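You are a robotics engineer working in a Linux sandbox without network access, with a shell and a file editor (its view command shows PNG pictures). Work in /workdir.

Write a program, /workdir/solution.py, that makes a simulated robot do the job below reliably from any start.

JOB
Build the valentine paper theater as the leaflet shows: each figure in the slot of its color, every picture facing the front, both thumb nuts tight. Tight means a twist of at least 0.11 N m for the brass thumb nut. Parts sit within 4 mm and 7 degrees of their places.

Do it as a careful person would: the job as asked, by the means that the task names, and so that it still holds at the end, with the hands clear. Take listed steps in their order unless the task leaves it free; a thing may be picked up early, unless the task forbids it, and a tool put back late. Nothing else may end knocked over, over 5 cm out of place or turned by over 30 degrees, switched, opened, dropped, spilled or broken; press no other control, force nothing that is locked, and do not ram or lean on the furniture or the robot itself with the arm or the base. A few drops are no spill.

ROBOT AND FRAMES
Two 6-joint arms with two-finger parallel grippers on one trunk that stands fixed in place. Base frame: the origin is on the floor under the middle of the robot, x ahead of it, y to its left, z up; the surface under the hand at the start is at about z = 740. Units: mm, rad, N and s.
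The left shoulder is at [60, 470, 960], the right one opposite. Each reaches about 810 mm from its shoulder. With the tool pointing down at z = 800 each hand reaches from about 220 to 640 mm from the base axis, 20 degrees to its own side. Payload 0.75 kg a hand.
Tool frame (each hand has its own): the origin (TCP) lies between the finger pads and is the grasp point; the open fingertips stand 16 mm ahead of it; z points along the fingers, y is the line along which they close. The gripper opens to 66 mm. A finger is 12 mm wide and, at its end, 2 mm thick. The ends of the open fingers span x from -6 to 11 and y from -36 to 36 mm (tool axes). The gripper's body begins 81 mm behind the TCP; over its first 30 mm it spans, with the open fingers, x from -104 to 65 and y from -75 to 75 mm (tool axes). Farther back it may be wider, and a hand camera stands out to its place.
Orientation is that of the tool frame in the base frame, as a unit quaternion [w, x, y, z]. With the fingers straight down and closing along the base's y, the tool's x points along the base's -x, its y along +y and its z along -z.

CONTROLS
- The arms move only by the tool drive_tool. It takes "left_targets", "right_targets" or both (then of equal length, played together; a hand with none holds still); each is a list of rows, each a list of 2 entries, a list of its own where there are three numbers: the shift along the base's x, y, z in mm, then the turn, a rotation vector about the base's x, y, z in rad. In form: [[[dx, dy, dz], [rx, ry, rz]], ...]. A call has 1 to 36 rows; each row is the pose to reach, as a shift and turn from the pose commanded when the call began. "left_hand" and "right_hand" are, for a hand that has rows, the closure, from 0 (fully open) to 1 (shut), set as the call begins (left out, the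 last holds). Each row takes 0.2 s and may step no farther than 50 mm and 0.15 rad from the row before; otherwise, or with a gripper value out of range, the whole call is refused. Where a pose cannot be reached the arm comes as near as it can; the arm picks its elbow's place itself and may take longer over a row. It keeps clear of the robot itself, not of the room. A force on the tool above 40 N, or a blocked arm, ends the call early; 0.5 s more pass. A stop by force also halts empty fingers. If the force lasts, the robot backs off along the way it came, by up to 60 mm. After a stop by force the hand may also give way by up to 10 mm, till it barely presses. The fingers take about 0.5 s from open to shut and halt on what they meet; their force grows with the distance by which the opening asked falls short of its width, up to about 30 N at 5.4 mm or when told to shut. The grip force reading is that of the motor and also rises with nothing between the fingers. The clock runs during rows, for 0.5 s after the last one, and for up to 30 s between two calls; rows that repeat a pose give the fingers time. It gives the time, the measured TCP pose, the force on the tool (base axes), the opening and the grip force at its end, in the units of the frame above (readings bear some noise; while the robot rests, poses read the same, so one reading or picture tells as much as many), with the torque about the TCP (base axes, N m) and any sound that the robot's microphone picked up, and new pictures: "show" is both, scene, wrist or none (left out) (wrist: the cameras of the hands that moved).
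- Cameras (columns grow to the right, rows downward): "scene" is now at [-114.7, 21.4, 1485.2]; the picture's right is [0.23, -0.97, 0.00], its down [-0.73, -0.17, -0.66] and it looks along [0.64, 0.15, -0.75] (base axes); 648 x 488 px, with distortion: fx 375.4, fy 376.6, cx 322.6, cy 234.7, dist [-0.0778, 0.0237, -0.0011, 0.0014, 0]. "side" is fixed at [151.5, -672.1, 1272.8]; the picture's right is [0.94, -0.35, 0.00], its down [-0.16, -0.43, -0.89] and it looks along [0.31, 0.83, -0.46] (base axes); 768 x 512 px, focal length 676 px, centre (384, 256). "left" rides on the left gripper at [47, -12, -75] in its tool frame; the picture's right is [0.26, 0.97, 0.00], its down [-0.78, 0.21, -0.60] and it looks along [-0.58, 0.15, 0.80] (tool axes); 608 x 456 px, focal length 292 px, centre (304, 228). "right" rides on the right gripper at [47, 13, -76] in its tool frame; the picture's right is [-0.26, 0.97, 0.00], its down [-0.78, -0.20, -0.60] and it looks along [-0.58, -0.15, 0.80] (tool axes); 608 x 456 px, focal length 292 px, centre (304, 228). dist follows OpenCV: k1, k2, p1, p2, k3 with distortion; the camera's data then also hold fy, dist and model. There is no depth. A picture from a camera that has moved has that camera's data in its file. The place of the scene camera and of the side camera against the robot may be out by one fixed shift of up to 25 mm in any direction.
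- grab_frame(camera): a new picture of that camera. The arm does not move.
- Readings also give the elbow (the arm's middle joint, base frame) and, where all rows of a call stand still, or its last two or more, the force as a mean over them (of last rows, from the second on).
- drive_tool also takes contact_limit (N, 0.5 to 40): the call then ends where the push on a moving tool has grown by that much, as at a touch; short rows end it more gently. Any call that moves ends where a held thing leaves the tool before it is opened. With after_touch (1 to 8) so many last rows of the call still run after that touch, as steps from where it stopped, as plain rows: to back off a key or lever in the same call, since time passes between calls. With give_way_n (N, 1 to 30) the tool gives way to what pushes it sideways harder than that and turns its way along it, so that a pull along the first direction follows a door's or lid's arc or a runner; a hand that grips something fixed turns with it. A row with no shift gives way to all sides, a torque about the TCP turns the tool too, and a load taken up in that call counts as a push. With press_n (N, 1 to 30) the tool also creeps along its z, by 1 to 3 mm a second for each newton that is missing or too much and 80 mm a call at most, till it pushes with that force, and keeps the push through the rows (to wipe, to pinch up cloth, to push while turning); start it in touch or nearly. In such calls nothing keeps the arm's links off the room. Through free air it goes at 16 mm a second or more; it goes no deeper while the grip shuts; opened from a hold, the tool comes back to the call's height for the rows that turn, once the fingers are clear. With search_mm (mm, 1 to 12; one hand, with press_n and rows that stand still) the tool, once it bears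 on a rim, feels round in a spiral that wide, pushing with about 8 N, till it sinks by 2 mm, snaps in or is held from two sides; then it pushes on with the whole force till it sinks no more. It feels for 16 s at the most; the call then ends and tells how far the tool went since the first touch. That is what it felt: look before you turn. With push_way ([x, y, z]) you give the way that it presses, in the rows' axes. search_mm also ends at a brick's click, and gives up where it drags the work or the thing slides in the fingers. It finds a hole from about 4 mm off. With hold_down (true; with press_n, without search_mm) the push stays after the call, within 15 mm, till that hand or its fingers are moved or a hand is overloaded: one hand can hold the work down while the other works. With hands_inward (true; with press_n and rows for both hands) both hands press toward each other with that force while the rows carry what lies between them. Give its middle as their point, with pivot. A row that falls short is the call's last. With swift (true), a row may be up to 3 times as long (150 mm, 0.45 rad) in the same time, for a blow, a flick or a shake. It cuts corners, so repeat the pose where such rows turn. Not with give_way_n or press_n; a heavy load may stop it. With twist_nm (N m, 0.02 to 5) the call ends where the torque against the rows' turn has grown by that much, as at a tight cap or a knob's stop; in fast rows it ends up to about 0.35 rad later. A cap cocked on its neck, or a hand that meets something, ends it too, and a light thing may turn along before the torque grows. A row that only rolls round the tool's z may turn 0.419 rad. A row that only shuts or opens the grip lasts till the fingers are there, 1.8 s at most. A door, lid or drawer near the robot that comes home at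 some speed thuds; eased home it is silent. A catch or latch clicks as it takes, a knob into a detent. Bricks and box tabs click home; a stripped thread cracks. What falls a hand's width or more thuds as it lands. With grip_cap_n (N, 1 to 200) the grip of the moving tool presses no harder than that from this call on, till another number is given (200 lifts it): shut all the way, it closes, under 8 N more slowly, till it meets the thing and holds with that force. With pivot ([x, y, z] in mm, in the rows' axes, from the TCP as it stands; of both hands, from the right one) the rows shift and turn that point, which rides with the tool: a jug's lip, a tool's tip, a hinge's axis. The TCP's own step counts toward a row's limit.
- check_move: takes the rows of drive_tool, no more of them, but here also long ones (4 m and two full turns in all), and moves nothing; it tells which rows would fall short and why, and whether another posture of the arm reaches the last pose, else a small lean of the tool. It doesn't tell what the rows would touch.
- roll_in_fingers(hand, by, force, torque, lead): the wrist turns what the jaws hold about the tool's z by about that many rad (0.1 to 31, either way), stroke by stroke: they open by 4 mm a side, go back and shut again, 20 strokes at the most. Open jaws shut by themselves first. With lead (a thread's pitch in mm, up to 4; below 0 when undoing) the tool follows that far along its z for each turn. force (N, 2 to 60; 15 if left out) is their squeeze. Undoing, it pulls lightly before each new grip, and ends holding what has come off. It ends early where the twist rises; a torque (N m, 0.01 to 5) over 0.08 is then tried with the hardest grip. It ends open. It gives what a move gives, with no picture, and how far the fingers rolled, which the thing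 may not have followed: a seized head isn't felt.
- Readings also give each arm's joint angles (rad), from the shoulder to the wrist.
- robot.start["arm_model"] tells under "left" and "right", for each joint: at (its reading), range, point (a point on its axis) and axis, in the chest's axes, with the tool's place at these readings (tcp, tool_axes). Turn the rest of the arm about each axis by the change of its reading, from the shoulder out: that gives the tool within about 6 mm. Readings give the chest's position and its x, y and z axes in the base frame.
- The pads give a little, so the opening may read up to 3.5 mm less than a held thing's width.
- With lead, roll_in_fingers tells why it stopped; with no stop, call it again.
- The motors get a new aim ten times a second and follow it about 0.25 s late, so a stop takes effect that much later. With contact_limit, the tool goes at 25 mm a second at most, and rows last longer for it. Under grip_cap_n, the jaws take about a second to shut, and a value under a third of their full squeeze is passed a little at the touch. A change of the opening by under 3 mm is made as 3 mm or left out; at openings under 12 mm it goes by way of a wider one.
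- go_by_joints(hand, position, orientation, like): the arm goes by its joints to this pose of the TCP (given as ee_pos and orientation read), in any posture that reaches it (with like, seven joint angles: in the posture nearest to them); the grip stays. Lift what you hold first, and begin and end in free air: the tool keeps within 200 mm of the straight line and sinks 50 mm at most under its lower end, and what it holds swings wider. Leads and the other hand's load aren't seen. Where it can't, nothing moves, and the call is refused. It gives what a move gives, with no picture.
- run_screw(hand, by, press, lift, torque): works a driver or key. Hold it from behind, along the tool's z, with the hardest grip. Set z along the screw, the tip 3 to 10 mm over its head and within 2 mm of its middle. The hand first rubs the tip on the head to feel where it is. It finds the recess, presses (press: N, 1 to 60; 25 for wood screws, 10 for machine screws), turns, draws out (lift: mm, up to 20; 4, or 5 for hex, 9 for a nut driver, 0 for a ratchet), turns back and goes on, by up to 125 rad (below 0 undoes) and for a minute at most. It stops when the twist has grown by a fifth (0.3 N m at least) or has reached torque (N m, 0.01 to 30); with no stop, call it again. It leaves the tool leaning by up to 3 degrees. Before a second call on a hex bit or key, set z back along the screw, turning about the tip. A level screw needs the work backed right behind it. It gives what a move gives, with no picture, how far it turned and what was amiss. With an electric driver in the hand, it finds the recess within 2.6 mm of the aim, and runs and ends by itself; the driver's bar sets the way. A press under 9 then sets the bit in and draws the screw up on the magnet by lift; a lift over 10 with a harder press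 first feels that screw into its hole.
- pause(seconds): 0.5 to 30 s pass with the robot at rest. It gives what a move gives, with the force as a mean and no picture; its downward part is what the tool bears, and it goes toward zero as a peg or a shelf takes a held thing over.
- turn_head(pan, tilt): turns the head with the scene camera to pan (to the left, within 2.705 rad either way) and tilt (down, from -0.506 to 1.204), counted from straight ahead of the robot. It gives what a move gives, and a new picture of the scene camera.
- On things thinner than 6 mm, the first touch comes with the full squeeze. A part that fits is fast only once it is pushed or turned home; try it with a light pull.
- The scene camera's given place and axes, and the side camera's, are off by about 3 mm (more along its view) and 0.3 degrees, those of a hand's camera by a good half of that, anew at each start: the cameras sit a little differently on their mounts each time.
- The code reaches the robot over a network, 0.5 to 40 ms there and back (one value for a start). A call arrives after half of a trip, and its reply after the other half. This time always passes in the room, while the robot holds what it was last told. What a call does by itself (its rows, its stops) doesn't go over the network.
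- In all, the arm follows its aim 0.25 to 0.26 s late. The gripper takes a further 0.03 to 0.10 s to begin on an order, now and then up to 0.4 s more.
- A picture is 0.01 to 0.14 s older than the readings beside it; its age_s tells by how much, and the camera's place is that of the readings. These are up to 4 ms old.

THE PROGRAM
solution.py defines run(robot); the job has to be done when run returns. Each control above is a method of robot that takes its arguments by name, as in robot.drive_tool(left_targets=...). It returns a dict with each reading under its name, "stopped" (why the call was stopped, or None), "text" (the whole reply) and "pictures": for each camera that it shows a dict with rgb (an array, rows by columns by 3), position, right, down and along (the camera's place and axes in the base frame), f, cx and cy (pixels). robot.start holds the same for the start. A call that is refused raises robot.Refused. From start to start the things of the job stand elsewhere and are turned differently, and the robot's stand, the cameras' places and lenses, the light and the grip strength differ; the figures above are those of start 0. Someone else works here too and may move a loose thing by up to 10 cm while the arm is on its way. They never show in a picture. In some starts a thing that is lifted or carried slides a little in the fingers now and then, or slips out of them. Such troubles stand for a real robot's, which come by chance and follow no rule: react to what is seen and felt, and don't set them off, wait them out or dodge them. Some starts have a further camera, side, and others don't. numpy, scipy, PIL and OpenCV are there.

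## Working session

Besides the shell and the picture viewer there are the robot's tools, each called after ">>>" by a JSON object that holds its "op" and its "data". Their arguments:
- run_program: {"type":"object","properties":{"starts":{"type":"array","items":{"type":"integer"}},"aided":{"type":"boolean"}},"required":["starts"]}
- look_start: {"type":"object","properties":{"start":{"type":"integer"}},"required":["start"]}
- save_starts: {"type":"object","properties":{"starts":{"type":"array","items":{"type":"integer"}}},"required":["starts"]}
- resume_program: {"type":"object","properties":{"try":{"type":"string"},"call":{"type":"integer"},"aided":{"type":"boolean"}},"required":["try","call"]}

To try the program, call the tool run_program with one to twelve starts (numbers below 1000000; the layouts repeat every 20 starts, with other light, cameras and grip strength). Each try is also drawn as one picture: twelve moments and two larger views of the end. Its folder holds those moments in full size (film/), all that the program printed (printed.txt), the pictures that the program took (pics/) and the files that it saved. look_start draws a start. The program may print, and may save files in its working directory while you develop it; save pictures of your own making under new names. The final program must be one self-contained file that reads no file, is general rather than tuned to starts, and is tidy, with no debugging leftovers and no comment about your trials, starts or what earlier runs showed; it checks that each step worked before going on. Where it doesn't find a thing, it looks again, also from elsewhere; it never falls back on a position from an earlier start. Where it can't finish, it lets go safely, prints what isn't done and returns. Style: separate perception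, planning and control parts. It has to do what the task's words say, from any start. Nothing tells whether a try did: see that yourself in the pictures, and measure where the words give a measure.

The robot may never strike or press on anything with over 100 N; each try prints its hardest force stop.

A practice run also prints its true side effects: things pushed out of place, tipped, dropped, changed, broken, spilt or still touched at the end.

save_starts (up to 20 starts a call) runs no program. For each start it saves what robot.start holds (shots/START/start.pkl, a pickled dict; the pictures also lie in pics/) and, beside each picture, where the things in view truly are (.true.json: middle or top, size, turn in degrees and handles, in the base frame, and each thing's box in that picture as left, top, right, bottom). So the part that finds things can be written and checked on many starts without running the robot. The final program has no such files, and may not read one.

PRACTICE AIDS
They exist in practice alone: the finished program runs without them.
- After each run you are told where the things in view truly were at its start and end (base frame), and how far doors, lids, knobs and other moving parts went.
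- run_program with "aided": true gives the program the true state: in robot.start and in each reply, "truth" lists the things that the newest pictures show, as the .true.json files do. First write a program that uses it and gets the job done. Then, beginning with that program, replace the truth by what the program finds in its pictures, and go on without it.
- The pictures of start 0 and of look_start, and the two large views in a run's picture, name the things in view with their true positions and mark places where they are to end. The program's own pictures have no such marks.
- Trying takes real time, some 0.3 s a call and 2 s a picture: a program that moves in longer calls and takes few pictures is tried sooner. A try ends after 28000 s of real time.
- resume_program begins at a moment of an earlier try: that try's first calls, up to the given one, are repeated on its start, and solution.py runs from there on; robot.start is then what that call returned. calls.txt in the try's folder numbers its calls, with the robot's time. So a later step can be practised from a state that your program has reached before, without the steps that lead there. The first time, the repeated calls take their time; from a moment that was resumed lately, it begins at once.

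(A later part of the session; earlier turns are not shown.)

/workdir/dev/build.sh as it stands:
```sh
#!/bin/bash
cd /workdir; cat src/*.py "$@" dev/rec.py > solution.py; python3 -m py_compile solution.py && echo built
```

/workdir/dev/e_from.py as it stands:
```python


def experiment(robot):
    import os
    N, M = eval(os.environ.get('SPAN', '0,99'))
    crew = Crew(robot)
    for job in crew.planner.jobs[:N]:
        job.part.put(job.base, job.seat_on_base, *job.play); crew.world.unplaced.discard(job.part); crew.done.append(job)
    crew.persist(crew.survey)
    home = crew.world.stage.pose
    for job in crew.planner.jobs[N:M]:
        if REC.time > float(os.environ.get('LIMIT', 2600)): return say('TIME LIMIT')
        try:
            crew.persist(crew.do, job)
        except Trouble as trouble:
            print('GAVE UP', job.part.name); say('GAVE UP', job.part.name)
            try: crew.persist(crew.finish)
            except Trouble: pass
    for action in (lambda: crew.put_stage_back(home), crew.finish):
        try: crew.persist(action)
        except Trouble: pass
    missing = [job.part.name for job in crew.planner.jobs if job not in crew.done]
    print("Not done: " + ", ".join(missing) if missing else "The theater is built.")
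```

```bash
cd /workdir; diff -ru bak/src_029 src | head -500
```

```text
diff -ru bak/src_029/c_kit.py src/c_kit.py
--- bak/src_029/c_kit.py	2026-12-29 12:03:23.814751121 +0000
+++ src/c_kit.py	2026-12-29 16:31:45.250026761 +0000
@@ -21,8 +21,8 @@
 FOOT = [(-11, 15), (-11, 10), (-8, 10), (-8, 0), (8, 0), (8, 10), (11, 10), (11, 15)]
 HEART = [(0, 50), (6, 58.5), (12, 61.5), (18, 61), (24.5, 57), (27, 49), (26, 42), (20, 33), (11.5, 24), (14, 15),
          (15, 14), (15, 10), (12, 10), (12, 0)]
-FLOWERS = [(16, 14.1), (9.7, 13.3), (12.1, 18.8), (12.7, 26.3), (8.2, 21.9), (5.8, 28.7), (3.9, 19.3), (1.5, 18.1),
-           (-1, 20.3), (-5.4, 17.3), (-9.8, 14.8), (-7.8, 24.1), (-21.2, 19.8), (-21.1, 16.3), (-25.2, 18.3)]
+FLOWERS = [(16.2, 14.4), (9.8, 13.6), (12.2, 19.2), (12.8, 26.8), (8.2, 22.4), (5.8, 29.2), (3.9, 19.7), (1.4, 18.5),
+           (-1, 20.7), (-5.5, 17.7), (-10, 15), (-7.9, 24.6), (-21.5, 20.2), (-21.4, 16.7), (-25.6, 18.7)]
 
 # name: (stand, stand's length, outline, colour of the face, colour of the tab, coloured areas, colour of the back)
 CUT_OUTS = {
@@ -59,8 +59,8 @@
               [(mirrored([(0, 48.5), (7, 56), (14, 58.5), (21, 56), (24, 49), (23.5, 44), (18, 36), (0, 16)]),
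                 (160, 50, 70))]),
     "bush": ((-70, -155), 42,
-             [(-27.4, 10), (-15, 10), (-15, 0), (15, 0), (15, 10)] + arc((19, 15.7), 9.7, -36, 103)
-             + arc((7, 22), 10.5, 18, 140) + arc((-8, 21), 10.5, 47, 165) + arc((-20, 15), 9, 77, 214),
+             [(-27.4, 10), (-15, 10), (-15, 0), (15, 0), (15, 10)] + arc((19, 16), 10, -37, 100)
+             + arc((7, 22), 11, 21, 137) + arc((-8, 21), 11, 51, 165) + arc((-20, 15), 9, 81, 214),
              (60, 100, 68), (115, 108, 100), [(circle(centre, 5.1, 10), (150, 135, 65)) for centre in FLOWERS],
              (165, 155, 142)),
 }
@@ -68,7 +68,7 @@
 # name: (place on the stage, colour round the slot)
 FIGURE_SLOTS = {"mail box": ((-20, 43), (85, 145, 80)), "lamb": ((28, -2), (90, 130, 190)),
                 "bear": ((4, 20), (210, 110, 150)), "puppy": ((4, -20), (110, 98, 98))}
-BUSH_SLOT, BUSH_MIDDLE = (-48, -30), 15.4
+BUSH_SLOT, BUSH_MIDDLE = (-48.3, -30), 15.4
 
 # name: (stand, groove in the walls, colour, half of the window)
 FLATS = {"blue flat": ((130, -272), 36, (120, 160, 205), []),
diff -ru bak/src_029/d_vision.py src/d_vision.py
--- bak/src_029/d_vision.py	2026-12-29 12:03:23.814516032 +0000
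+++ src/d_vision.py	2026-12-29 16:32:39.678907944 +0000
@@ -185,8 +185,8 @@
         """Of many random values of the unknowns, the one that brings the most points onto image edges."""
         rng = np.random.default_rng(0)
         some = rng.permutation(len(slopes))[:300]
-        _, size, ways = np.linalg.svd(slopes[some], full_matrices=False)
-        ways = ways[size > 0.5 * np.sqrt(len(some))]
+        size, ways = np.linalg.eigh(slopes[some].T @ slopes[some])
+        ways = ways.T[size > 0.25 * len(some)]
         effect = (slopes[some] @ ways.T).astype(np.float32)
         offset, strength = self.offset[some].astype(np.float32), self.strength[some].astype(np.float32)
         values = np.zeros(len(ways))
diff -ru bak/src_029/g_world.py src/g_world.py
--- bak/src_029/g_world.py	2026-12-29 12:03:23.814564487 +0000
+++ src/g_world.py	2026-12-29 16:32:39.680112784 +0000
@@ -180,10 +180,20 @@
             for angle, back, tilt in product((0, np.pi), (False, True), tilts):
                 guess, slack = lying(part, turned(place, EZ * angle), back, tilt), 6 if tilt.any() else 0.5
                 hinge = pose(lowest_point(part, guess))
-                guesses.append((min(score, 0.55), guess, (3.5, 3.5, 0.2), (slack, slack, 7), hinge))
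+                guesses.append((min(score, 0.55) - slack / 80, guess, (3.5, 3.5, 0.2), (slack, slack, 7), hinge))
         self.try_guesses(view, part, [guess for guess in guesses if guess[0] > 0.25])
         keep(view, self.drawn())  # dev
 
+    def find_rolled(self, view, part, angle):
+        """Seek the held bush, which has rolled in its plane by about this angle, either way and about either end."""
+        arm, pivots = part.parent, [np.array((0, y, BUSH_MIDDLE)) for y in (-28, 0, 28)]
+        guesses = [(0.6, part.pose @ pose(pivot, turn(EX * angle * way)) @ pose(-pivot), (2, 3, 3), (5, 6, 2))
+                   for pivot in pivots for way in (1, -1)]
+        self.lose(part)
+        self.try_guesses(view, part, guesses)
+        self.unplaced.discard(part)
+        part.put(arm, inverse(arm.pose) @ part.pose, 0.5, 0.5)
+
     def calibrate_camera(self, arm, view):
         """Fit a hand camera's mount to the outlines of its fingers."""
         for finger, side in zip(self.fingers, (1, -1)):
diff -ru bak/src_029/i_jobs.py src/i_jobs.py
--- bak/src_029/i_jobs.py	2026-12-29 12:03:23.814664426 +0000
+++ src/i_jobs.py	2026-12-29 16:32:39.681215849 +0000
@@ -416,7 +416,7 @@
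         free = [spot for spot in product(range(-125, 0, 20), range(-300, 301, 20), [BOARD_TOP])
                 if room(np.array([spot]), self.around, 50) > 40]
         free.sort(key=lambda spot: np.linalg.norm(spot - self.place[:3, 3]))
-        self.frames = [pose(spot, turn(EZ * yaw * DEG)) for spot in free[::2][:14] for yaw in range(0, 360, 30)]
+        self.frames = [pose(spot, turn(EZ * yaw * DEG)) for spot in free[::2][:40] for yaw in range(0, 360, 30)]
 
     def cost(self, grip, place):
         tool = place @ grip.tool
diff -ru bak/src_029/k_skills.py src/k_skills.py
--- bak/src_029/k_skills.py	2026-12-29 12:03:23.814721913 +0000
+++ src/k_skills.py	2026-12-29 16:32:39.680803558 +0000
@@ -32,7 +32,7 @@
         self.world, self.planner = crew.world, crew.planner
         self.job, self.grip, self.part, self.arm = job, grip, job.part, grip.arm
         self.hand, self.watcher = crew.hands[grip.arm], crew.hands[crew.world.other(grip.arm)]
-        self.offset, self.origin, self.taken_at = np.zeros(3), job.part.pose, grip.arm.pose
+        self.offset, self.origin, self.taken_at, self.width = np.zeros(3), job.part.pose, grip.arm.pose, job.shut
 
     @property
     def pads(self):
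@@ -73,10 +73,18 @@
         self.check_hold()
 
     def holds(self, slack=0.0):
-        tolerance = 1 + self.job.shut / 12
-        return -tolerance < self.arm.opening - self.job.shut < tolerance + slack
+        tolerance = 1 + self.width / 12
+        return -tolerance < self.arm.opening - self.width < tolerance + slack
+
+    def can_go_on(self, job):
+        """Whether the part is in the fingers as this job needs it."""
+        return self.part.parent is self.arm and self.width == job.shut and any(self.grip is one for one in job.grips)
 
     def check_hold(self):
+        if self.job.may_lie and 0.65 * self.width < self.arm.opening < self.width - 1.5:
+            self.width = self.arm.opening
+            self.world.find_rolled(self.hand.picture(), self.part, np.arccos(self.width / self.job.shut))
+            raise Trouble("the %s has turned in the fingers" % self.part.name)
         if not self.holds():
             raise Trouble("the %s left the fingers" % self.part.name)
 
@@ -110,7 +118,8 @@
         stage, tilt = self.world.stage, 0 if self.grip.sweep else 1
         self.part.loosen(unrest * np.array((0.25, 0.05, 0.25)), unrest * tilt * np.array((0.1, 0.7, 0.1)), self.pads)
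         stage.loosen((0.4, 0.4, 0), (0, 0, 0.3))
-        doubts = Doubt(stage, (4, 4, 0), (0, 0, 3)), Doubt(self.part, (3, 0, 3), (0, 6 * tilt, 0), self.pads)
+        turning = 6 if self.job.may_lie else 6 * tilt * EY
+        doubts = Doubt(stage, (4, 4, 0), (0, 0, 3)), Doubt(self.part, (3, 0, 3), turning, self.pads)
         looks = [hand.look(*doubts) for hand in (self.watcher, self.hand)]
         theater = [agreement({body: seen[body] for body in seen if body.rides_on(stage)}) for seen in looks]
         say('  measure', six(inverse(self.job.seat_pose()) @ self.part.pose), 'grip', six(self.part.state @ self.grip.tool), 'F', self.arm.force, *[np.round(s[self.part], 2) for s in looks], *theater)  # dev
@@ -187,12 +196,14 @@
 
     def put_down(self, place):
         """Set the part down off the stage."""
-        hand, over = self.hand, shifted(place, EZ * 20) @ inverse(self.part.state)
+        hand, over = self.hand, shifted(place, EZ * 20)
         self.watcher.park()
-        hand.travel(over)
-        hand.settle(over, 1.5)
+        hand.travel(over @ inverse(self.part.state))
         self.check_hold()
-        hand.glide(shifted(hand.aim, -EZ * 21.5), pace=4)
+        hand.look()
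+        hand.glide(shifted(over, -EZ * 6) @ inverse(self.part.state), pace=4)
+        hand.settle(shifted(over, -EZ * 6) @ inverse(self.part.state), 0.8)
+        hand.glide(shifted(hand.aim, -EZ * 15.5), pace=4)
         hand.open_to(self.job.open)
         self.part.put(None, place, (2, 2, 0.3), (0.3, 0.3, 2))
         hand.back_off()
diff -ru bak/src_029/l_run.py src/l_run.py
--- bak/src_029/l_run.py	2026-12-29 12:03:23.814698306 +0000
+++ src/l_run.py	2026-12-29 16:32:58.783212926 +0000
@@ -171,6 +171,8 @@
                 self.handling = Handling(self, job, move[0])
                 self.handling.take()
                 self.handling.put_down(move[1])
+            elif distance(self.world.stage.pose, pose(STAGE_HOME)) > 30:
+                self.put_stage_back(pose(STAGE_HOME), job)
             else:
                 self.drag(job.part, *plan.drag())
             self.world.lose(job.part)
@@ -225,7 +227,7 @@
             self.inspect(job)
             if job.sits() and not job.thread:
                 return self.done.append(job)
-        if not (isinstance(job.part.parent, Arm) and any(grip is self.handling.grip for grip in job.grips)):
+        if not (self.handling and self.handling.can_go_on(job)):
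             self.take_up(job)
         handling = self.handling
         if job.part.parent is handling.arm:
@@ -236,9 +238,9 @@
         handling.let_go()
         self.done.append(job)
 
-    def put_stage_back(self, home):
+    def put_stage_back(self, home, job=None):
         for tolerance in (10, 30, 30):
-            pull = distance(self.world.stage.pose, home) > tolerance and self.planner.first_pull(None, [home])
+            pull = distance(self.world.stage.pose, home) > tolerance and self.planner.first_pull(job, [home])
             if pull:
                 Pulling(self, pull[0]).run(pull[1])
 
@@ -249,7 +251,7 @@
                 if attempt:
                     self.regroup()
                 return action(*details)
-            except (Trouble, self.robot.Refused) as trouble:
+            except (Trouble, self.robot.Refused, np.linalg.LinAlgError) as trouble:
                 print("Trouble:", trouble)
                 say('TROUBLE', trouble)  # dev
         raise Trouble("gave up")
```

```bash
cd /workdir; cp -r src bak/src_030pre; export OMP_NUM_THREADS=1 OPENBLAS_NUM_THREADS=1; dev/build.sh dev/e_from.py; (timeout 570 python3 dev/fake.py 17 > tmp/fake17.txt 2>&1 &) ; cat src/l_run.py
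```

```text
built


# ============================================================================
# The job from start to end
# ============================================================================

class Crew:
    TRIES = 7

    def __init__(self, robot):
        self.robot, self.world = robot, World(robot.start)
        self.hands = {arm: Hand(robot, self.world, name) for name, arm in self.world.arms.items()}
        self.planner, self.handling, self.done = Planner(self.world), None, []

    def head_view(self):
        return View(self.robot.grab_frame(camera="scene")["pictures"]["scene"], self.world.head)

    def look_from_head(self, *doubts):
        return self.world.see(self.head_view(), *doubts)

    def park(self):
        upper, lower = sorted(self.hands.values(), key=lambda hand: -hand.aim[2, 3])
        with suppress(NoWay):
            upper.park()
        lower.park()
        upper.park()

    def find_board(self):
        """Seek the board in the first picture, and then with the head turned other ways."""
        picture = self.robot.start["pictures"]["scene"]
        for pan, tilt in ((0, 0.9), (0.3, 0.8), (-0.3, 0.8), (0, 0.7), (None, None)):
            merit = agreement(self.world.find_board(picture))
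            say('board', merit, six(self.world.trunk.pose))  # dev
            if merit > 0.4:
                return
            if pan is not None:
                picture = self.robot.turn_head(pan=pan, tilt=tilt)["pictures"]["scene"]
        raise Trouble("the board is not to be seen")

    def survey(self):
        """Find the board, and learn from a few looks at it how each arm truly stands."""
        self.find_board()
        for arm, hand in self.hands.items():
            self.world.calibrate_camera(arm, View(self.robot.start["pictures"][arm.name], arm.camera))
            hand.synchronise()
        for arm, hand in self.hands.items():
            self.hands[self.world.other(arm)].park()
            for tool in (pose((-110, arm.side * 170, 1000), from_front(20)),
                         pose((-60, arm.side * 150, 960), from_front(30)),
                         pose((-50, arm.side * 110, 950), from_side(arm.side, 40))):
                hand.travel(within_reach(arm, tool))
                seen = hand.look()
                say('calibrate', agreement(seen), arm.state[3:9] * 1e3)  # dev
        self.look_round()

    def views(self):
        """Views of the whole board: from the head with both hands out of the way, then from each free hand."""
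        self.park()
        yield self.head_view()
        for arm, hand in self.hands.items():
            if not self.world.held_by(arm):
                hand.order_opening(66)
                for x, y in ((-170, 110), (-120, 260)):
                    hand.travel(within_reach(arm, pose((x, arm.side * y, 1010), from_front(-5))))
                    yield hand.picture()
                hand.park()

    def loose_parts(self):
        return [job.part for job in self.planner.jobs if job.turns > 1 and job.part.parent is None]

    def look_round(self):
        """Find the stage and the parts that lie loose anew."""
        world, loose = self.world, self.loose_parts()
        world.unplaced.update(loose)
        for view in self.views():
            stage_found = world.find_stage(view)
            for part in loose:
                if part in world.unplaced:
                    world.find_loose(view, part)
            if stage_found and not world.unplaced.intersection(loose):
                break
        nuts = [part for part in loose if part.name.endswith("nut")]
        found = sorted((nut.pose for nut in nuts if nut not in world.unplaced), key=lambda place: -place[1, 3])
        if len(found) == 2:
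            for nut, place in zip(nuts, found):
                nut.put(None, place, (2, 2, 0), 0)
        self.planner.forget()

    def glance(self):
        """Check from the head that nothing loose has been moved."""
        seen = self.look_from_head()
        things = [thing for thing in [self.world.stage] + self.loose_parts() if thing in seen]
        say('glance', *[np.round(seen[thing], 2) for thing in things])  # dev
        if any(seen[thing][0] > 8 and seen[thing][1] < 0.25 for thing in things):
            self.look_round()

    def regroup(self):
        """After a step that did not work: draw the hands back and find things anew."""
        for arm, hand in self.hands.items():
            part = self.world.held_by(arm)
            if part and self.handling.holds():
                continue
            if part:
                self.handling.note_loss()
            if arm.pose[2, 3] < 940:
                hand.open_to(min(66, arm.opening + 8))
                hand.back_off()
        self.world.trunk.loosen((4, 4, 0), (0, 0, 0.4), pose())
        self.look_round()

    def park_roof(self):
        job, stage = self.planner.roof, self.world.stage.pose
        grip = cheapest(job.grips, lambda one: (one.cost, self.planner.pick(job, one, stage)[0],
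                                                stretch_cost(spare_reach(one.arm, Planner.ROOF_REST @ one.tool))))[1]
        if grip is None:
            raise Trouble("no hand can move the roof out of the way")
        self.handling = Handling(self, job, grip)
        self.handling.take(*self.planner.pick(job, grip, stage)[1])
        self.handling.put_down(Planner.ROOF_REST)
        self.planner.forget()

    def look_for_fallen(self, job):
        """Look down, from close by, on where the bush is thought to be. Tells whether it was found."""
        part, target = job.part, apply(job.part.pose, EZ * BUSH_MIDDLE)
        hand = self.hands[self.world.arms["left" if target[1] > 0 else "right"]]
        other = self.world.other(hand.arm)
        self.hands[other].park()
        busy = arm_points(other, other.pose, 66)
        hand.watch(np.r_[target[:2], BOARD_TOP + 15], EZ, busy, busy)
        self.world.lose(part)
        self.world.find_fallen(hand.picture(), part, job.stand)
        return part not in self.world.unplaced

    def seek_fallen(self, job):
        """Seek the bush where it was let go, and then all over the board."""
        if self.look_for_fallen(job):
            return
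        for view in self.views():
            self.world.find_fallen(view, job.part, job.stand)
            if job.part not in self.world.unplaced and self.look_for_fallen(job):
                return
        raise Trouble("the %s is not to be seen" % job.part.name)

    def drag(self, part, arm, tool, shift):
        """Press the fingertips on a part and draw it over the mat."""
        hand, over = self.hands[arm], shifted(tool, EZ * 20)
        self.hands[self.world.other(arm)].park()
        hand.order_opening(10)
        hand.travel(over)
        hand.look()
        hand.settle(over, 1.5)
        pressing = shifted(hand.aim, EZ * (BOARD_TOP - 21 - apply(part.pose, EZ * BUSH_MIDDLE)[2]))
        hand.glide(shifted(hand.aim, -EZ * 23), shifted(pressing, 1.15 * shift), pace=4)
        say('  dragged', shift, (arm.pose - tool)[:3, 3], arm.force)  # dev
        hand.glide(shifted(arm.pose, EZ * 30), pace=6)
        part.put(None, shifted(part.pose, shift), 0, 0)

    def rescue(self, job):
        """Find the bush if it has fallen, and lay it so that it can be taken to its slot."""
        for _ in range(8):
            if job.part in self.world.unplaced:
                self.seek_fallen(job)
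                self.planner.forget()
            plan = job.lies() and Rescue(self.planner, job)
            say('RESCUE', apply(job.part.pose, EZ * BUSH_MIDDLE), 'top', job.part.pose[:3, 2], 'back', job.part.pose[2, 0])  # dev
            if not plan or plan.is_done():
                return
            move = plan.next_move()
            say('MOVE', move and (move[0].arm.name, 'lean', np.arcsin(move[0].tool[2, 2]) / DEG, move[1][:3, 3], move[1][:3, 2]))  # dev
            if move:
                self.handling = Handling(self, job, move[0])
                self.handling.take()
                self.handling.put_down(move[1])
            elif distance(self.world.stage.pose, pose(STAGE_HOME)) > 30:
                self.put_stage_back(pose(STAGE_HOME), job)
            else:
                self.drag(job.part, *plan.drag())
            self.world.lose(job.part)

    def make_way(self, job):
        for _ in range(8):
            pull = self.planner.better_place(job)
            if self.planner.roof_is_in_the_way(job):
                say('PARK ROOF')  # dev
                self.park_roof()
            elif pull:
                say('PULL', pull[0].arm.name, six(pull[0].tool), *[six(p)[[0, 1, 5]] for p in pull[1]])  # dev
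                Pulling(self, pull[0]).run(pull[1])
            else:
                break

    def take_up(self, job):
        """Get the stage to where this job can be done, and the part into a hand."""
        if self.handling and self.handling.part.parent is self.handling.arm:
            self.handling.put_down(self.handling.origin)
        self.glance()
        if job.may_lie:
            self.rescue(job)
        if job.part in self.world.unplaced:
            raise Trouble("the %s is not to be seen" % job.part.name)
        self.make_way(job)
        grip = self.planner.choose(job, self.world.stage.pose)[1]
        if grip is None:
            raise Trouble("no hand can bring the %s to its place" % job.part.name)
        say('JOB', job.part.name, grip.arm.name, self.planner.choose(job, self.world.stage.pose)[0], 'tilt', np.arccos(-grip.tool[2, 2]) / DEG, 'sweep', grip.sweep / DEG, 'drop', self.planner.fit(job, grip)[1], 'skew', self.planner.pick(job, grip, self.world.stage.pose)[1][1])  # dev
        self.handling = Handling(self, job, grip)
        if not (job.thread and job.part.parent is job.base):
            self.handling.take(*self.planner.pick(job, grip, self.world.stage.pose)[1])

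    def inspect(self, job):
        """Look with each hand at a part on the stage. One that does not show there counts as lost."""
        part, looks = job.part, []
        target = apply(part.pose, (0, 0, part.shape.boxes[:, 1, 2].max() - 5))
        for arm, hand in self.hands.items():
            other = self.world.other(arm)
            busy = arm_points(other, other.pose, 66)
            hand.watch(target, EX, busy, busy)
            looks.append(hand.look(Doubt(self.world.stage, (4, 4, 0), (0, 0, 3)), job.doubt()))
            hand.park()
        say('inspect', six(inverse(job.seat_pose()) @ part.pose), *[np.round(s[part], 2) for s in looks])  # dev
        if not shows(part, looks, 0.2):
            self.world.lose(part)
            raise Trouble("the %s is not on the stage" % part.name)

    def do(self, job):
        if job.part.parent is job.base:
            self.inspect(job)
            if job.sits() and not job.thread:
                return self.done.append(job)
        if not (self.handling and self.handling.can_go_on(job)):
            self.take_up(job)
        handling = self.handling
        if job.part.parent is handling.arm:
            handling.bring()
            handling.insert()
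        if job.thread:
            Screwing(handling).run()
        handling.let_go()
        self.done.append(job)

    def put_stage_back(self, home, job=None):
        for tolerance in (10, 30, 30):
            pull = distance(self.world.stage.pose, home) > tolerance and self.planner.first_pull(job, [home])
            if pull:
                Pulling(self, pull[0]).run(pull[1])

    def persist(self, action, *details):
        """Try an action, and after each trouble regroup and try it again."""
        for attempt in range(self.TRIES):
            try:
                if attempt:
                    self.regroup()
                return action(*details)
            except (Trouble, self.robot.Refused, np.linalg.LinAlgError) as trouble:
                print("Trouble:", trouble)
                say('TROUBLE', trouble)  # dev
        raise Trouble("gave up")

    def finish(self):
        """Leave the hands empty and clear."""
        if self.handling and self.handling.part.parent is self.handling.arm:
            self.handling.put_down(self.handling.origin)
        self.park()


def run(robot):
    crew = Crew(robot)
    try:
        crew.persist(crew.survey)
        home = crew.world.stage.pose
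        for job in crew.planner.jobs:
            crew.persist(crew.do, job)
        crew.persist(crew.put_stage_back, home)
    except Trouble as trouble:
        print("Trouble:", trouble)
    try:
        crew.persist(crew.finish)
    except Trouble:
        print("The hands could not be drawn clear.")
    missing = [job.part.name for job in crew.planner.jobs if job not in crew.done]
    print("Not done: " + ", ".join(missing) if missing else "The theater is built.")
```

```bash
cd /workdir; cat src/k_skills.py
```

```text
# ============================================================================
# Control: taking a part, setting it in, screwing a nut down, pulling the stage
# ============================================================================

class SlotSearch:
    """Where a slot is likeliest to be against where it is seen, given the spots at which a part did not go in."""

    def __init__(self):
        self.spots = np.stack(np.meshgrid(*[np.arange(-3, 3.1, 0.15)] * 2, indexing="ij"), -1)
        self.weight = np.exp(-(self.spots ** 2).sum(-1) / 1.5) + 0.03

    def missed_at(self, spot):
        self.weight *= 1 - 0.75 * np.exp(-((self.spots - spot) ** 2).sum(-1) / 0.9)

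    def best(self):
        return self.spots.reshape(-1, 2)[np.argmax(cv2.GaussianBlur(self.weight, (0, 0), 4))]


def shows(body, looks, least=0.25):
    """Whether one of these looks found the body where it is believed to be. Shiny things match more by chance."""
    return max(agreement({body: seen[body]}) for seen in looks) > max(least, 0.34 * body.shape.shiny)


class Handling:
    """One part on its way from where it lies to its seat."""

    PRESS = 4.5

    def __init__(self, crew, job, grip):
        self.world, self.planner = crew.world, crew.planner
        self.job, self.grip, self.part, self.arm = job, grip, job.part, grip.arm
        self.hand, self.watcher = crew.hands[grip.arm], crew.hands[crew.world.other(grip.arm)]
        self.offset, self.origin, self.taken_at, self.width = np.zeros(3), job.part.pose, grip.arm.pose, job.shut

    @property
    def pads(self):
        return self.arm.pose @ pose(PAD)

    def take(self, like=0.0, skew=0):
        """Grip the part, in one of its like turns and so many degrees askew, and lift it clear."""
        part, hand, job = self.part, self.hand, self.job
        part.rename(pose(rotation=turn(EZ * like)))
        local = askew(self.grip.tool, skew)
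        doubt = Doubt(part, (5, 5, 2), (4, 4, 5)) if job.turns > 1 else Doubt(part, (1, 3, 3) if job.lies() else 1, 3)
        over_ground = pose(EZ * 4 * self.grip.lying)
        self.watcher.park()
        hand.order_opening(job.open)
        hand.travel(part.pose @ local @ pose(-EZ * APPROACH))
        for gap in (APPROACH / 2, 0):
            seen = hand.look(doubt)
            say('  approach', part.name, np.round(seen[part], 2), agreement(seen))  # dev
            if not shows(part, [seen], 0.35 if job.turns > 1 else 0.2):
                if job.may_lie:
                    self.world.lose(part)
                raise Trouble("the %s is not where it was seen" % part.name)
            hand.glide(over_ground @ part.pose @ local @ pose(-EZ * gap), pace=8, free=gap > 0)
        hand.settle(over_ground @ part.pose @ local)
        if self.grip.lying:
            hand.glide(shifted(hand.aim, -EZ * 4.5), pace=2)
        hand.open_to(0)
        say('  closed', self.arm.opening, six(inverse(local) @ inverse(part.pose) @ self.arm.pose), self.arm.force)  # dev
        if not self.holds(slack=16 * abs(skew) * DEG):
            hand.open_to(job.open)
            raise Trouble("the fingers did not get the " + part.name)
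        self.origin, self.taken_at = part.pose, self.arm.pose
        self.lie_in_pads()
        for rise in (25, 12, 12):
            if self.arm.pose[2, 3] < self.taken_at[2, 3] + 18:
                hand.glide(shifted(hand.aim, EZ * rise), pace=6)
                say('  lifted', (self.arm.pose - self.taken_at)[:3, 3], self.arm.opening, self.arm.force)  # dev
        self.check_hold()

    def holds(self, slack=0.0):
        tolerance = 1 + self.width / 12
        return -tolerance < self.arm.opening - self.width < tolerance + slack

    def can_go_on(self, job):
        """Whether the part is in the fingers as this job needs it."""
        return self.part.parent is self.arm and self.width == job.shut and any(self.grip is one for one in job.grips)

    def check_hold(self):
        if self.job.may_lie and 0.65 * self.width < self.arm.opening < self.width - 1.5:
            self.width = self.arm.opening
            self.world.find_rolled(self.hand.picture(), self.part, np.arccos(self.width / self.job.shut))
            raise Trouble("the %s has turned in the fingers" % self.part.name)
        if not self.holds():
            raise Trouble("the %s left the fingers" % self.part.name)

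    def note_loss(self):
        """The part has left the fingers. Right over its seat or stand it may have dropped in, as a look will tell."""
        job, part = self.job, self.part
        if np.linalg.norm(self.error()[:2]) < 4:
            part.put(job.base, job.seat_on_base @ pose(EZ * job.thread), *job.play)
        elif job.turns == 1 and not job.may_lie and np.linalg.norm((self.arm.pose - self.taken_at)[:2, 3]) < 15:
            part.put(None, self.origin, 0.5, 1.5)
        else:
            self.world.lose(part)

    def lie_in_pads(self):
        """The pads turn the part into their plane; in that plane it stays where they met it."""
        planned = inverse(self.grip.tool @ pose(PAD))
        off = as_six(inverse(self.pads) @ self.part.pose @ inverse(planned)) * (1, 0, 1, 0, 1, 0)
        self.part.put(self.arm, pose(PAD) @ step(off) @ planned, 0, 0)
        self.part.loosen((0.7, 0.15, 0.7), (0.4, 0.4 if self.grip.sweep else 1.2, 0.4), self.pads)

    def tool_for(self, height, aside=(0, 0)):
        """The aim that puts the part this high over its seat."""
        return self.job.seat_pose() @ pose(np.r_[aside, height] + self.offset) @ inverse(self.part.state)

    def error(self):
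        return (inverse(self.job.seat_pose()) @ self.part.pose)[:3, 3]

    def measure(self, unrest=1.0):
        """Look at the held part and the theater with both hands' cameras."""
        self.check_hold()
        stage, tilt = self.world.stage, 0 if self.grip.sweep else 1
        self.part.loosen(unrest * np.array((0.25, 0.05, 0.25)), unrest * tilt * np.array((0.1, 0.7, 0.1)), self.pads)
        stage.loosen((0.4, 0.4, 0), (0, 0, 0.3))
        turning = 6 if self.job.may_lie else 6 * tilt * EY
        doubts = Doubt(stage, (4, 4, 0), (0, 0, 3)), Doubt(self.part, (3, 0, 3), turning, self.pads)
        looks = [hand.look(*doubts) for hand in (self.watcher, self.hand)]
        theater = [agreement({body: seen[body] for body in seen if body.rides_on(stage)}) for seen in looks]
        say('  measure', six(inverse(self.job.seat_pose()) @ self.part.pose), 'grip', six(self.part.state @ self.grip.tool), 'F', self.arm.force, *[np.round(s[self.part], 2) for s in looks], *theater)  # dev
        if max(theater) < 0.3:
            raise Trouble("the stage is not where it was seen")

    def bring(self):
        """Carry the part over its seat, and set the other hand to watch."""
        job, world = self.job, self.world
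        self.offset = np.zeros(3)
        self.hand.travel(self.tool_for(job.depth + HOVER))
        self.check_hold()
        seated = self.tool_for(0)
        tools = [shifted(seated, EZ * height) for height in (0, job.depth / 2, job.depth + HOVER)]
        tools.append(seated @ pose(-EZ * APPROACH))
        busy = np.concatenate([arm_points(self.arm, tool, job.loose) for tool in tools])
        screen = arm_points(self.arm, self.tool_for(job.depth + 3), job.shut)
        mouth = apply(job.seat_pose(), (0, 0, job.depth + 4))
        self.watcher.watch(mouth, world.stage.pose[:3, :3] @ job.facing, busy, screen)
        self.measure(2)

    def lower(self, goal, aim, aside):
        """Lower the part to this height over its seat, unless something holds it up."""
        while self.error()[2] > goal and self.error()[2] - aim < self.PRESS and aim > goal - self.PRESS:
            inside = self.job.depth - self.error()[2]
            aim -= np.clip(min(inside, aim - goal + 2), 2.5, 25)
            self.hand.glide(self.tool_for(aim, aside), pace=4)
            if inside > 15:
                self.offset[:2] -= 0.5 * (self.error()[:2] - aside)
            say('     lower', aim, self.error(), self.arm.force)  # dev
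        return aim

    def insert(self):
        """Dip the part at its slot until it goes in, and push it home."""
        job, hand, search = self.job, self.hand, SlotSearch()
        hand.glide(self.tool_for(job.depth + 5), pace=4, free=True)
        self.measure()
        self.offset -= 0.6 * (self.error() - EZ * (job.depth + 5))
        for attempt in range(18):
            aside, aim = search.best(), job.depth - 3.5
            way_up = [shifted(hand.aim, EZ * (job.depth + 9 - self.error()[2])), self.tool_for(job.depth + 4, aside)]
            hand.glide(*way_up[:2 * attempt], self.tool_for(aim, aside), pace=3)
            say('    peck', aside, self.error() - EZ * job.depth, self.arm.force)  # dev
            if self.error()[2] < job.depth - 0.8 or attempt % 3 == 0:
                aim = self.lower(job.depth - 2.5, aim, aside)
            if self.error()[2] < job.depth - 2.5:
                goal = max(job.thread, self.planner.fit(job, self.grip)[1]) + 0.3
                self.lower(goal, aim, aside)
                self.measure()
                if self.error()[2] < goal + (2.5 if job.thread else 4.5):
                    return
                say('    NOT HOME')  # dev
            elif attempt % 2 == 0 or job.drop:
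                self.measure()
            search.missed_at(self.error()[:2])
            self.offset[:2] -= 0.5 * (self.error()[:2] - aside)
        raise Trouble("the %s does not go in" % self.part.name)

    def let_go(self):
        """Open the fingers, draw them back, and check that the part sits."""
        job, hand, part = self.job, self.hand, self.part
        pressed = self.arm.pose[2, 3] - hand.aim[2, 3] + self.offset[2]
        if pressed > 2:
            hand.glide(shifted(hand.aim, EZ * min(pressed - 1, self.PRESS)))
        hand.open_to(job.loose)
        part.put(job.base, job.seat_on_base, *job.play)
        self.world.stage.loosen((0.7, 0.7, 0), (0, 0, 0.5))
        hand.back_off()
        doubts = Doubt(self.world.stage, (4, 4, 0), (0, 0, 3)), job.doubt()
        looks = [one.look(*doubts) for one in (self.watcher, hand)]
        say('  left', six(inverse(job.seat_pose()) @ part.pose), *[np.round(s[part], 2) for s in looks], 'stage', six(self.world.stage.pose))  # dev
        if not (job.sits() and shows(part, looks)):
            raise Trouble("the %s does not sit at its place" % part.name)

    def put_down(self, place):
        """Set the part down off the stage."""
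        hand, over = self.hand, shifted(place, EZ * 20)
        self.watcher.park()
        hand.travel(over @ inverse(self.part.state))
        self.check_hold()
        hand.look()
        hand.glide(shifted(over, -EZ * 6) @ inverse(self.part.state), pace=4)
        hand.settle(shifted(over, -EZ * 6) @ inverse(self.part.state), 0.8)
        hand.glide(shifted(hand.aim, -EZ * 15.5), pace=4)
        hand.open_to(self.job.open)
        self.part.put(None, place, (2, 2, 0.3), (0.3, 0.3, 2))
        hand.back_off()
        hand.look(Doubt(self.part, (5, 5, 2), 4))
        say('  put down', six(self.part.pose))  # dev


class Screwing:
    """Turns a nut down its stud, stroke by stroke, until the twist of two strokes on end shows that it is tight."""

    PITCH, SEATING, TIGHT, MOST_TURNS = 1.0, 0.08, 0.2, 12

    def __init__(self, handling):
        self.world, self.job, self.grip, self.hand = handling.world, handling.job, handling.grip, handling.hand
        self.arm, self.nut, self.watcher = self.hand.arm, handling.part, handling.watcher
        self.angle, self.turns, self.running = 0.0, 0.0, [0.07]
        self.height = self.job.thread if self.nut.parent is self.arm else handling.error()[2]

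    def tool_at(self, angle):
        return self.job.seat_pose() @ pose(EZ * 1.5, turn(EZ * angle)) @ self.grip.tool

    def stroke(self, near_seat):
        """Grip and turn clockwise to the sweep's end, in short strides near the seat. Tells whether it got tight."""
        hand, start, end = self.hand, self.angle, -self.grip.sweep
        held, axis, firm = hand.aim, self.job.seat_pose()[:3, 3], 0
        free_turn = (self.height - 0.5) / self.PITCH * 2 * np.pi
        trace = []  # dev
        hand.order_opening(0)
        while self.angle > end + DEG and firm < 2:
            stride = 7 * DEG if near_seat else max(18 * DEG, free_turn - (start - self.angle))
            stride = min(stride, self.angle - end)
            angles = np.linspace(self.angle, self.angle - stride, int(stride / (33 * DEG)) + 2)[1:]
            press = 3 if near_seat else 1
            tools = [shifted(turned(held, EZ * (angle - start), axis), -EZ * press) for angle in angles]
            hand.glide(*tools, pace=35, wait=2 * (self.angle == start))
            self.angle -= stride
            if abs(self.arm.opening - self.job.shut) > 3:
                raise Trouble("the fingers did not get the " + self.nut.name)
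            twist = self.arm.twist / self.arm.pose[2, 2]
            extra = twist - np.median(self.running[-20:])
            trace.append((twist, *(inverse(held) @ turned(self.arm.pose, EZ * (start - self.angle), axis) @ pose(PAD))[:3, 3] - PAD))  # dev
            firm = firm + 1 if extra > self.TIGHT else 0
            near_seat = near_seat or extra > self.SEATING and free_turn < 2 * np.pi
            if extra < self.SEATING:
                self.running.append(twist)
        self.turns += (start - self.angle) / (2 * np.pi)
        self.height = max(0.0, self.height - self.PITCH * (start - self.angle) / (2 * np.pi))
        say('    stroke', self.turns, 'height', self.height, np.array(trace)[:, 0], 'off', np.abs(np.array(trace)[:, 1:]).max(0).round(1), self.arm.opening, self.arm.force)  # dev
        return firm > 0

    def release(self, twisted):
        """A hard twist may have turned the theater about the stud."""
        self.leave_on_stud()
        self.world.stage.loosen((1, 1, 0), (0, 0, 5 if twisted else 0.7), self.job.seat_pose())
        if twisted:
            self.hand.open_to(self.job.loose)
            self.look()
        else:
            self.hand.order_opening(self.job.loose)

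    def leave_on_stud(self):
        self.nut.put(self.job.base, self.job.seat_on_base @ pose(EZ * self.height), (0.2, 0.2, 0.7), 0)

    def look(self):
        seen = self.hand.look(Doubt(self.world.stage, (6, 6, 0), (0, 0, 10), self.job.seat_pose()))
        height = (inverse(self.job.seat_pose()) @ self.nut.pose)[2, 3]
        say('    nut', height, np.round(seen[self.nut], 2), agreement(seen), 'stage', six(self.world.stage.pose))  # dev
        if not shows(self.nut, [seen]):
            raise Trouble("the %s is not on its stud" % self.nut.name)
        self.height = min(self.height, height + 0.2)

    def sweep_back(self, looking):
        hand, sweep = self.hand, self.grip.sweep
        count = int((sweep + 4 * DEG - self.angle) / (33 * DEG)) + 2
        tools = [self.tool_at(angle) for angle in np.linspace(self.angle, sweep + 4 * DEG, count)[1:]]
        hand.glide(*tools, *[self.tool_at(sweep)] * (not looking), pace=35, wait=2)
        if looking:
            self.look()
            hand.glide(self.tool_at(sweep), pace=10, free=True)
        hand.settle(self.tool_at(sweep), 1.5, 2)
        say('     back', (hand.aim - self.tool_at(sweep))[:3, 3], (self.arm.pose - self.tool_at(sweep))[:3, 3], (self.arm.joints - hand.aimed) * 1e3, hand.way)  # dev
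        self.angle = sweep

    def come_back(self):
        """Bring the open hand round a nut that is on its stud already."""
        self.hand.order_opening(self.job.open)
        self.hand.travel(self.tool_at(0) @ pose(-EZ * APPROACH))
        self.look()
        self.hand.glide(self.tool_at(0), pace=8)
        self.hand.settle(self.tool_at(0))

    def run(self):
        self.watcher.park()
        if self.nut.parent is self.arm:
            self.leave_on_stud()
        else:
            self.come_back()
        tight, looked_at = False, -1.0
        while self.turns < self.MOST_TURNS:
            before, tight = tight, self.stroke(near_seat=tight)
            self.release(tight)
            if tight and before:
                return
            looking = self.turns > looked_at + 0.7
            looked_at = self.turns if looking else looked_at
            self.sweep_back(looking)
        raise Trouble("the %s does not get tight" % self.nut.name)


class Pulling:
    """Takes the stage by its rim or a wall and slides it over the mat."""

    LEG = 32.0

    def __init__(self, crew, grip):
        self.crew, self.world, self.stage, self.grip = crew, crew.world, crew.world.stage, grip
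        self.hand, by_rim = crew.hands[grip.arm], grip.tool[2, 3] < 15
        self.doubt, self.width = Doubt(self.stage, (5, 5, 0), (0, 0, 5)), 16 if by_rim else 21
        self.away = pose(EZ * APPROACH) @ grip.tool if by_rim else grip.tool @ pose(-EZ * APPROACH)

    def on_stage(self, tool):
        return inverse(self.stage.pose) @ tool

    def take_hold(self):
        hand, stage, near = self.hand, self.stage, between(self.grip.tool, self.away, 0.3)
        self.crew.hands[self.world.other(hand.arm)].park()
        hand.order_opening(self.width)
        hand.travel(stage.pose @ self.away)
        if not shows(stage, [hand.look(self.doubt)]):
            raise Trouble("the stage is not where it was seen")
        for _ in range(4):
            hand.glide(stage.pose @ near, pace=6)
            hand.look(self.doubt)
            hand.settle(stage.pose @ near, 0.8)
            hand.glide(shifted(hand.aim, (stage.pose @ self.grip.tool - hand.arm.pose)[:3, 3]), pace=4)
            say('  at handle', six(inverse(stage.pose @ self.grip.tool) @ hand.arm.pose), hand.arm.force)  # dev
            if apart(self.on_stage(hand.arm.pose), self.grip.tool)[0] < 3:
                break
        hand.open_to(0)
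        say('  gripped', hand.arm.opening)  # dev
        return abs(hand.arm.opening - 11) < 2.5

    def leg(self, goal):
        """Pull toward a pose near by, with the aim as far ahead as it has had to be so far, and see where that led."""
        hand, stage = self.hand, self.stage
        held, aim = self.on_stage(hand.arm.pose), self.on_stage(hand.aim)
        hand.glide(*[place @ aim for place in along([stage.pose, goal])[1:]], pace=7)
        self.world.slide_stage(hand.arm.pose @ inverse(held), hand.arm.pose[:3, 3])
        hand.look(self.doubt)
        say('  pulled', six(inverse(goal) @ stage.pose), 'lead', (hand.aim - hand.arm.pose)[:3, 3], 'slip', six(inverse(self.grip.tool) @ self.on_stage(hand.arm.pose)), hand.arm.force, hand.arm.opening)  # dev

    def strained(self):
        """Whether the stage hangs on something, or is working its way out of the fingers."""
        hand = self.hand
        slip, twist = apart(self.on_stage(hand.arm.pose), self.grip.tool)
        return np.linalg.norm((hand.aim - hand.arm.pose)[:2, 3]) > 16 or slip > 8 or twist > 13 * DEG

    def run(self, way):
        hand, stage = self.hand, self.stage
        gripped = self.take_hold()
        goals = along([stage.pose] + way, self.LEG)[1:] + way[-1:] * 2
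        while gripped and goals and not self.strained():
            goal = goals.pop(0)
            off = distance(stage.pose, goal)
            if off > 6:
                self.leg(between(stage.pose, goal, min(0.9, 1.3 * self.LEG / off)))
        hand.glide(pose(EZ * (hand.aim[2, 3] - hand.arm.pose[2, 3])) @ hand.arm.pose)
        hand.open_to(self.width + 4 * (self.width > 16))
        stage.loosen((1, 1, 0), (0, 0, 1))
        hand.glide(stage.pose @ self.away, pace=6)
        hand.look(self.doubt)
        self.crew.look_from_head(self.doubt)
        say('  stage at', six(stage.pose), 'trunk', six(self.world.trunk.pose))  # dev
        if not gripped:
            raise Trouble("the fingers did not get the stage")
```

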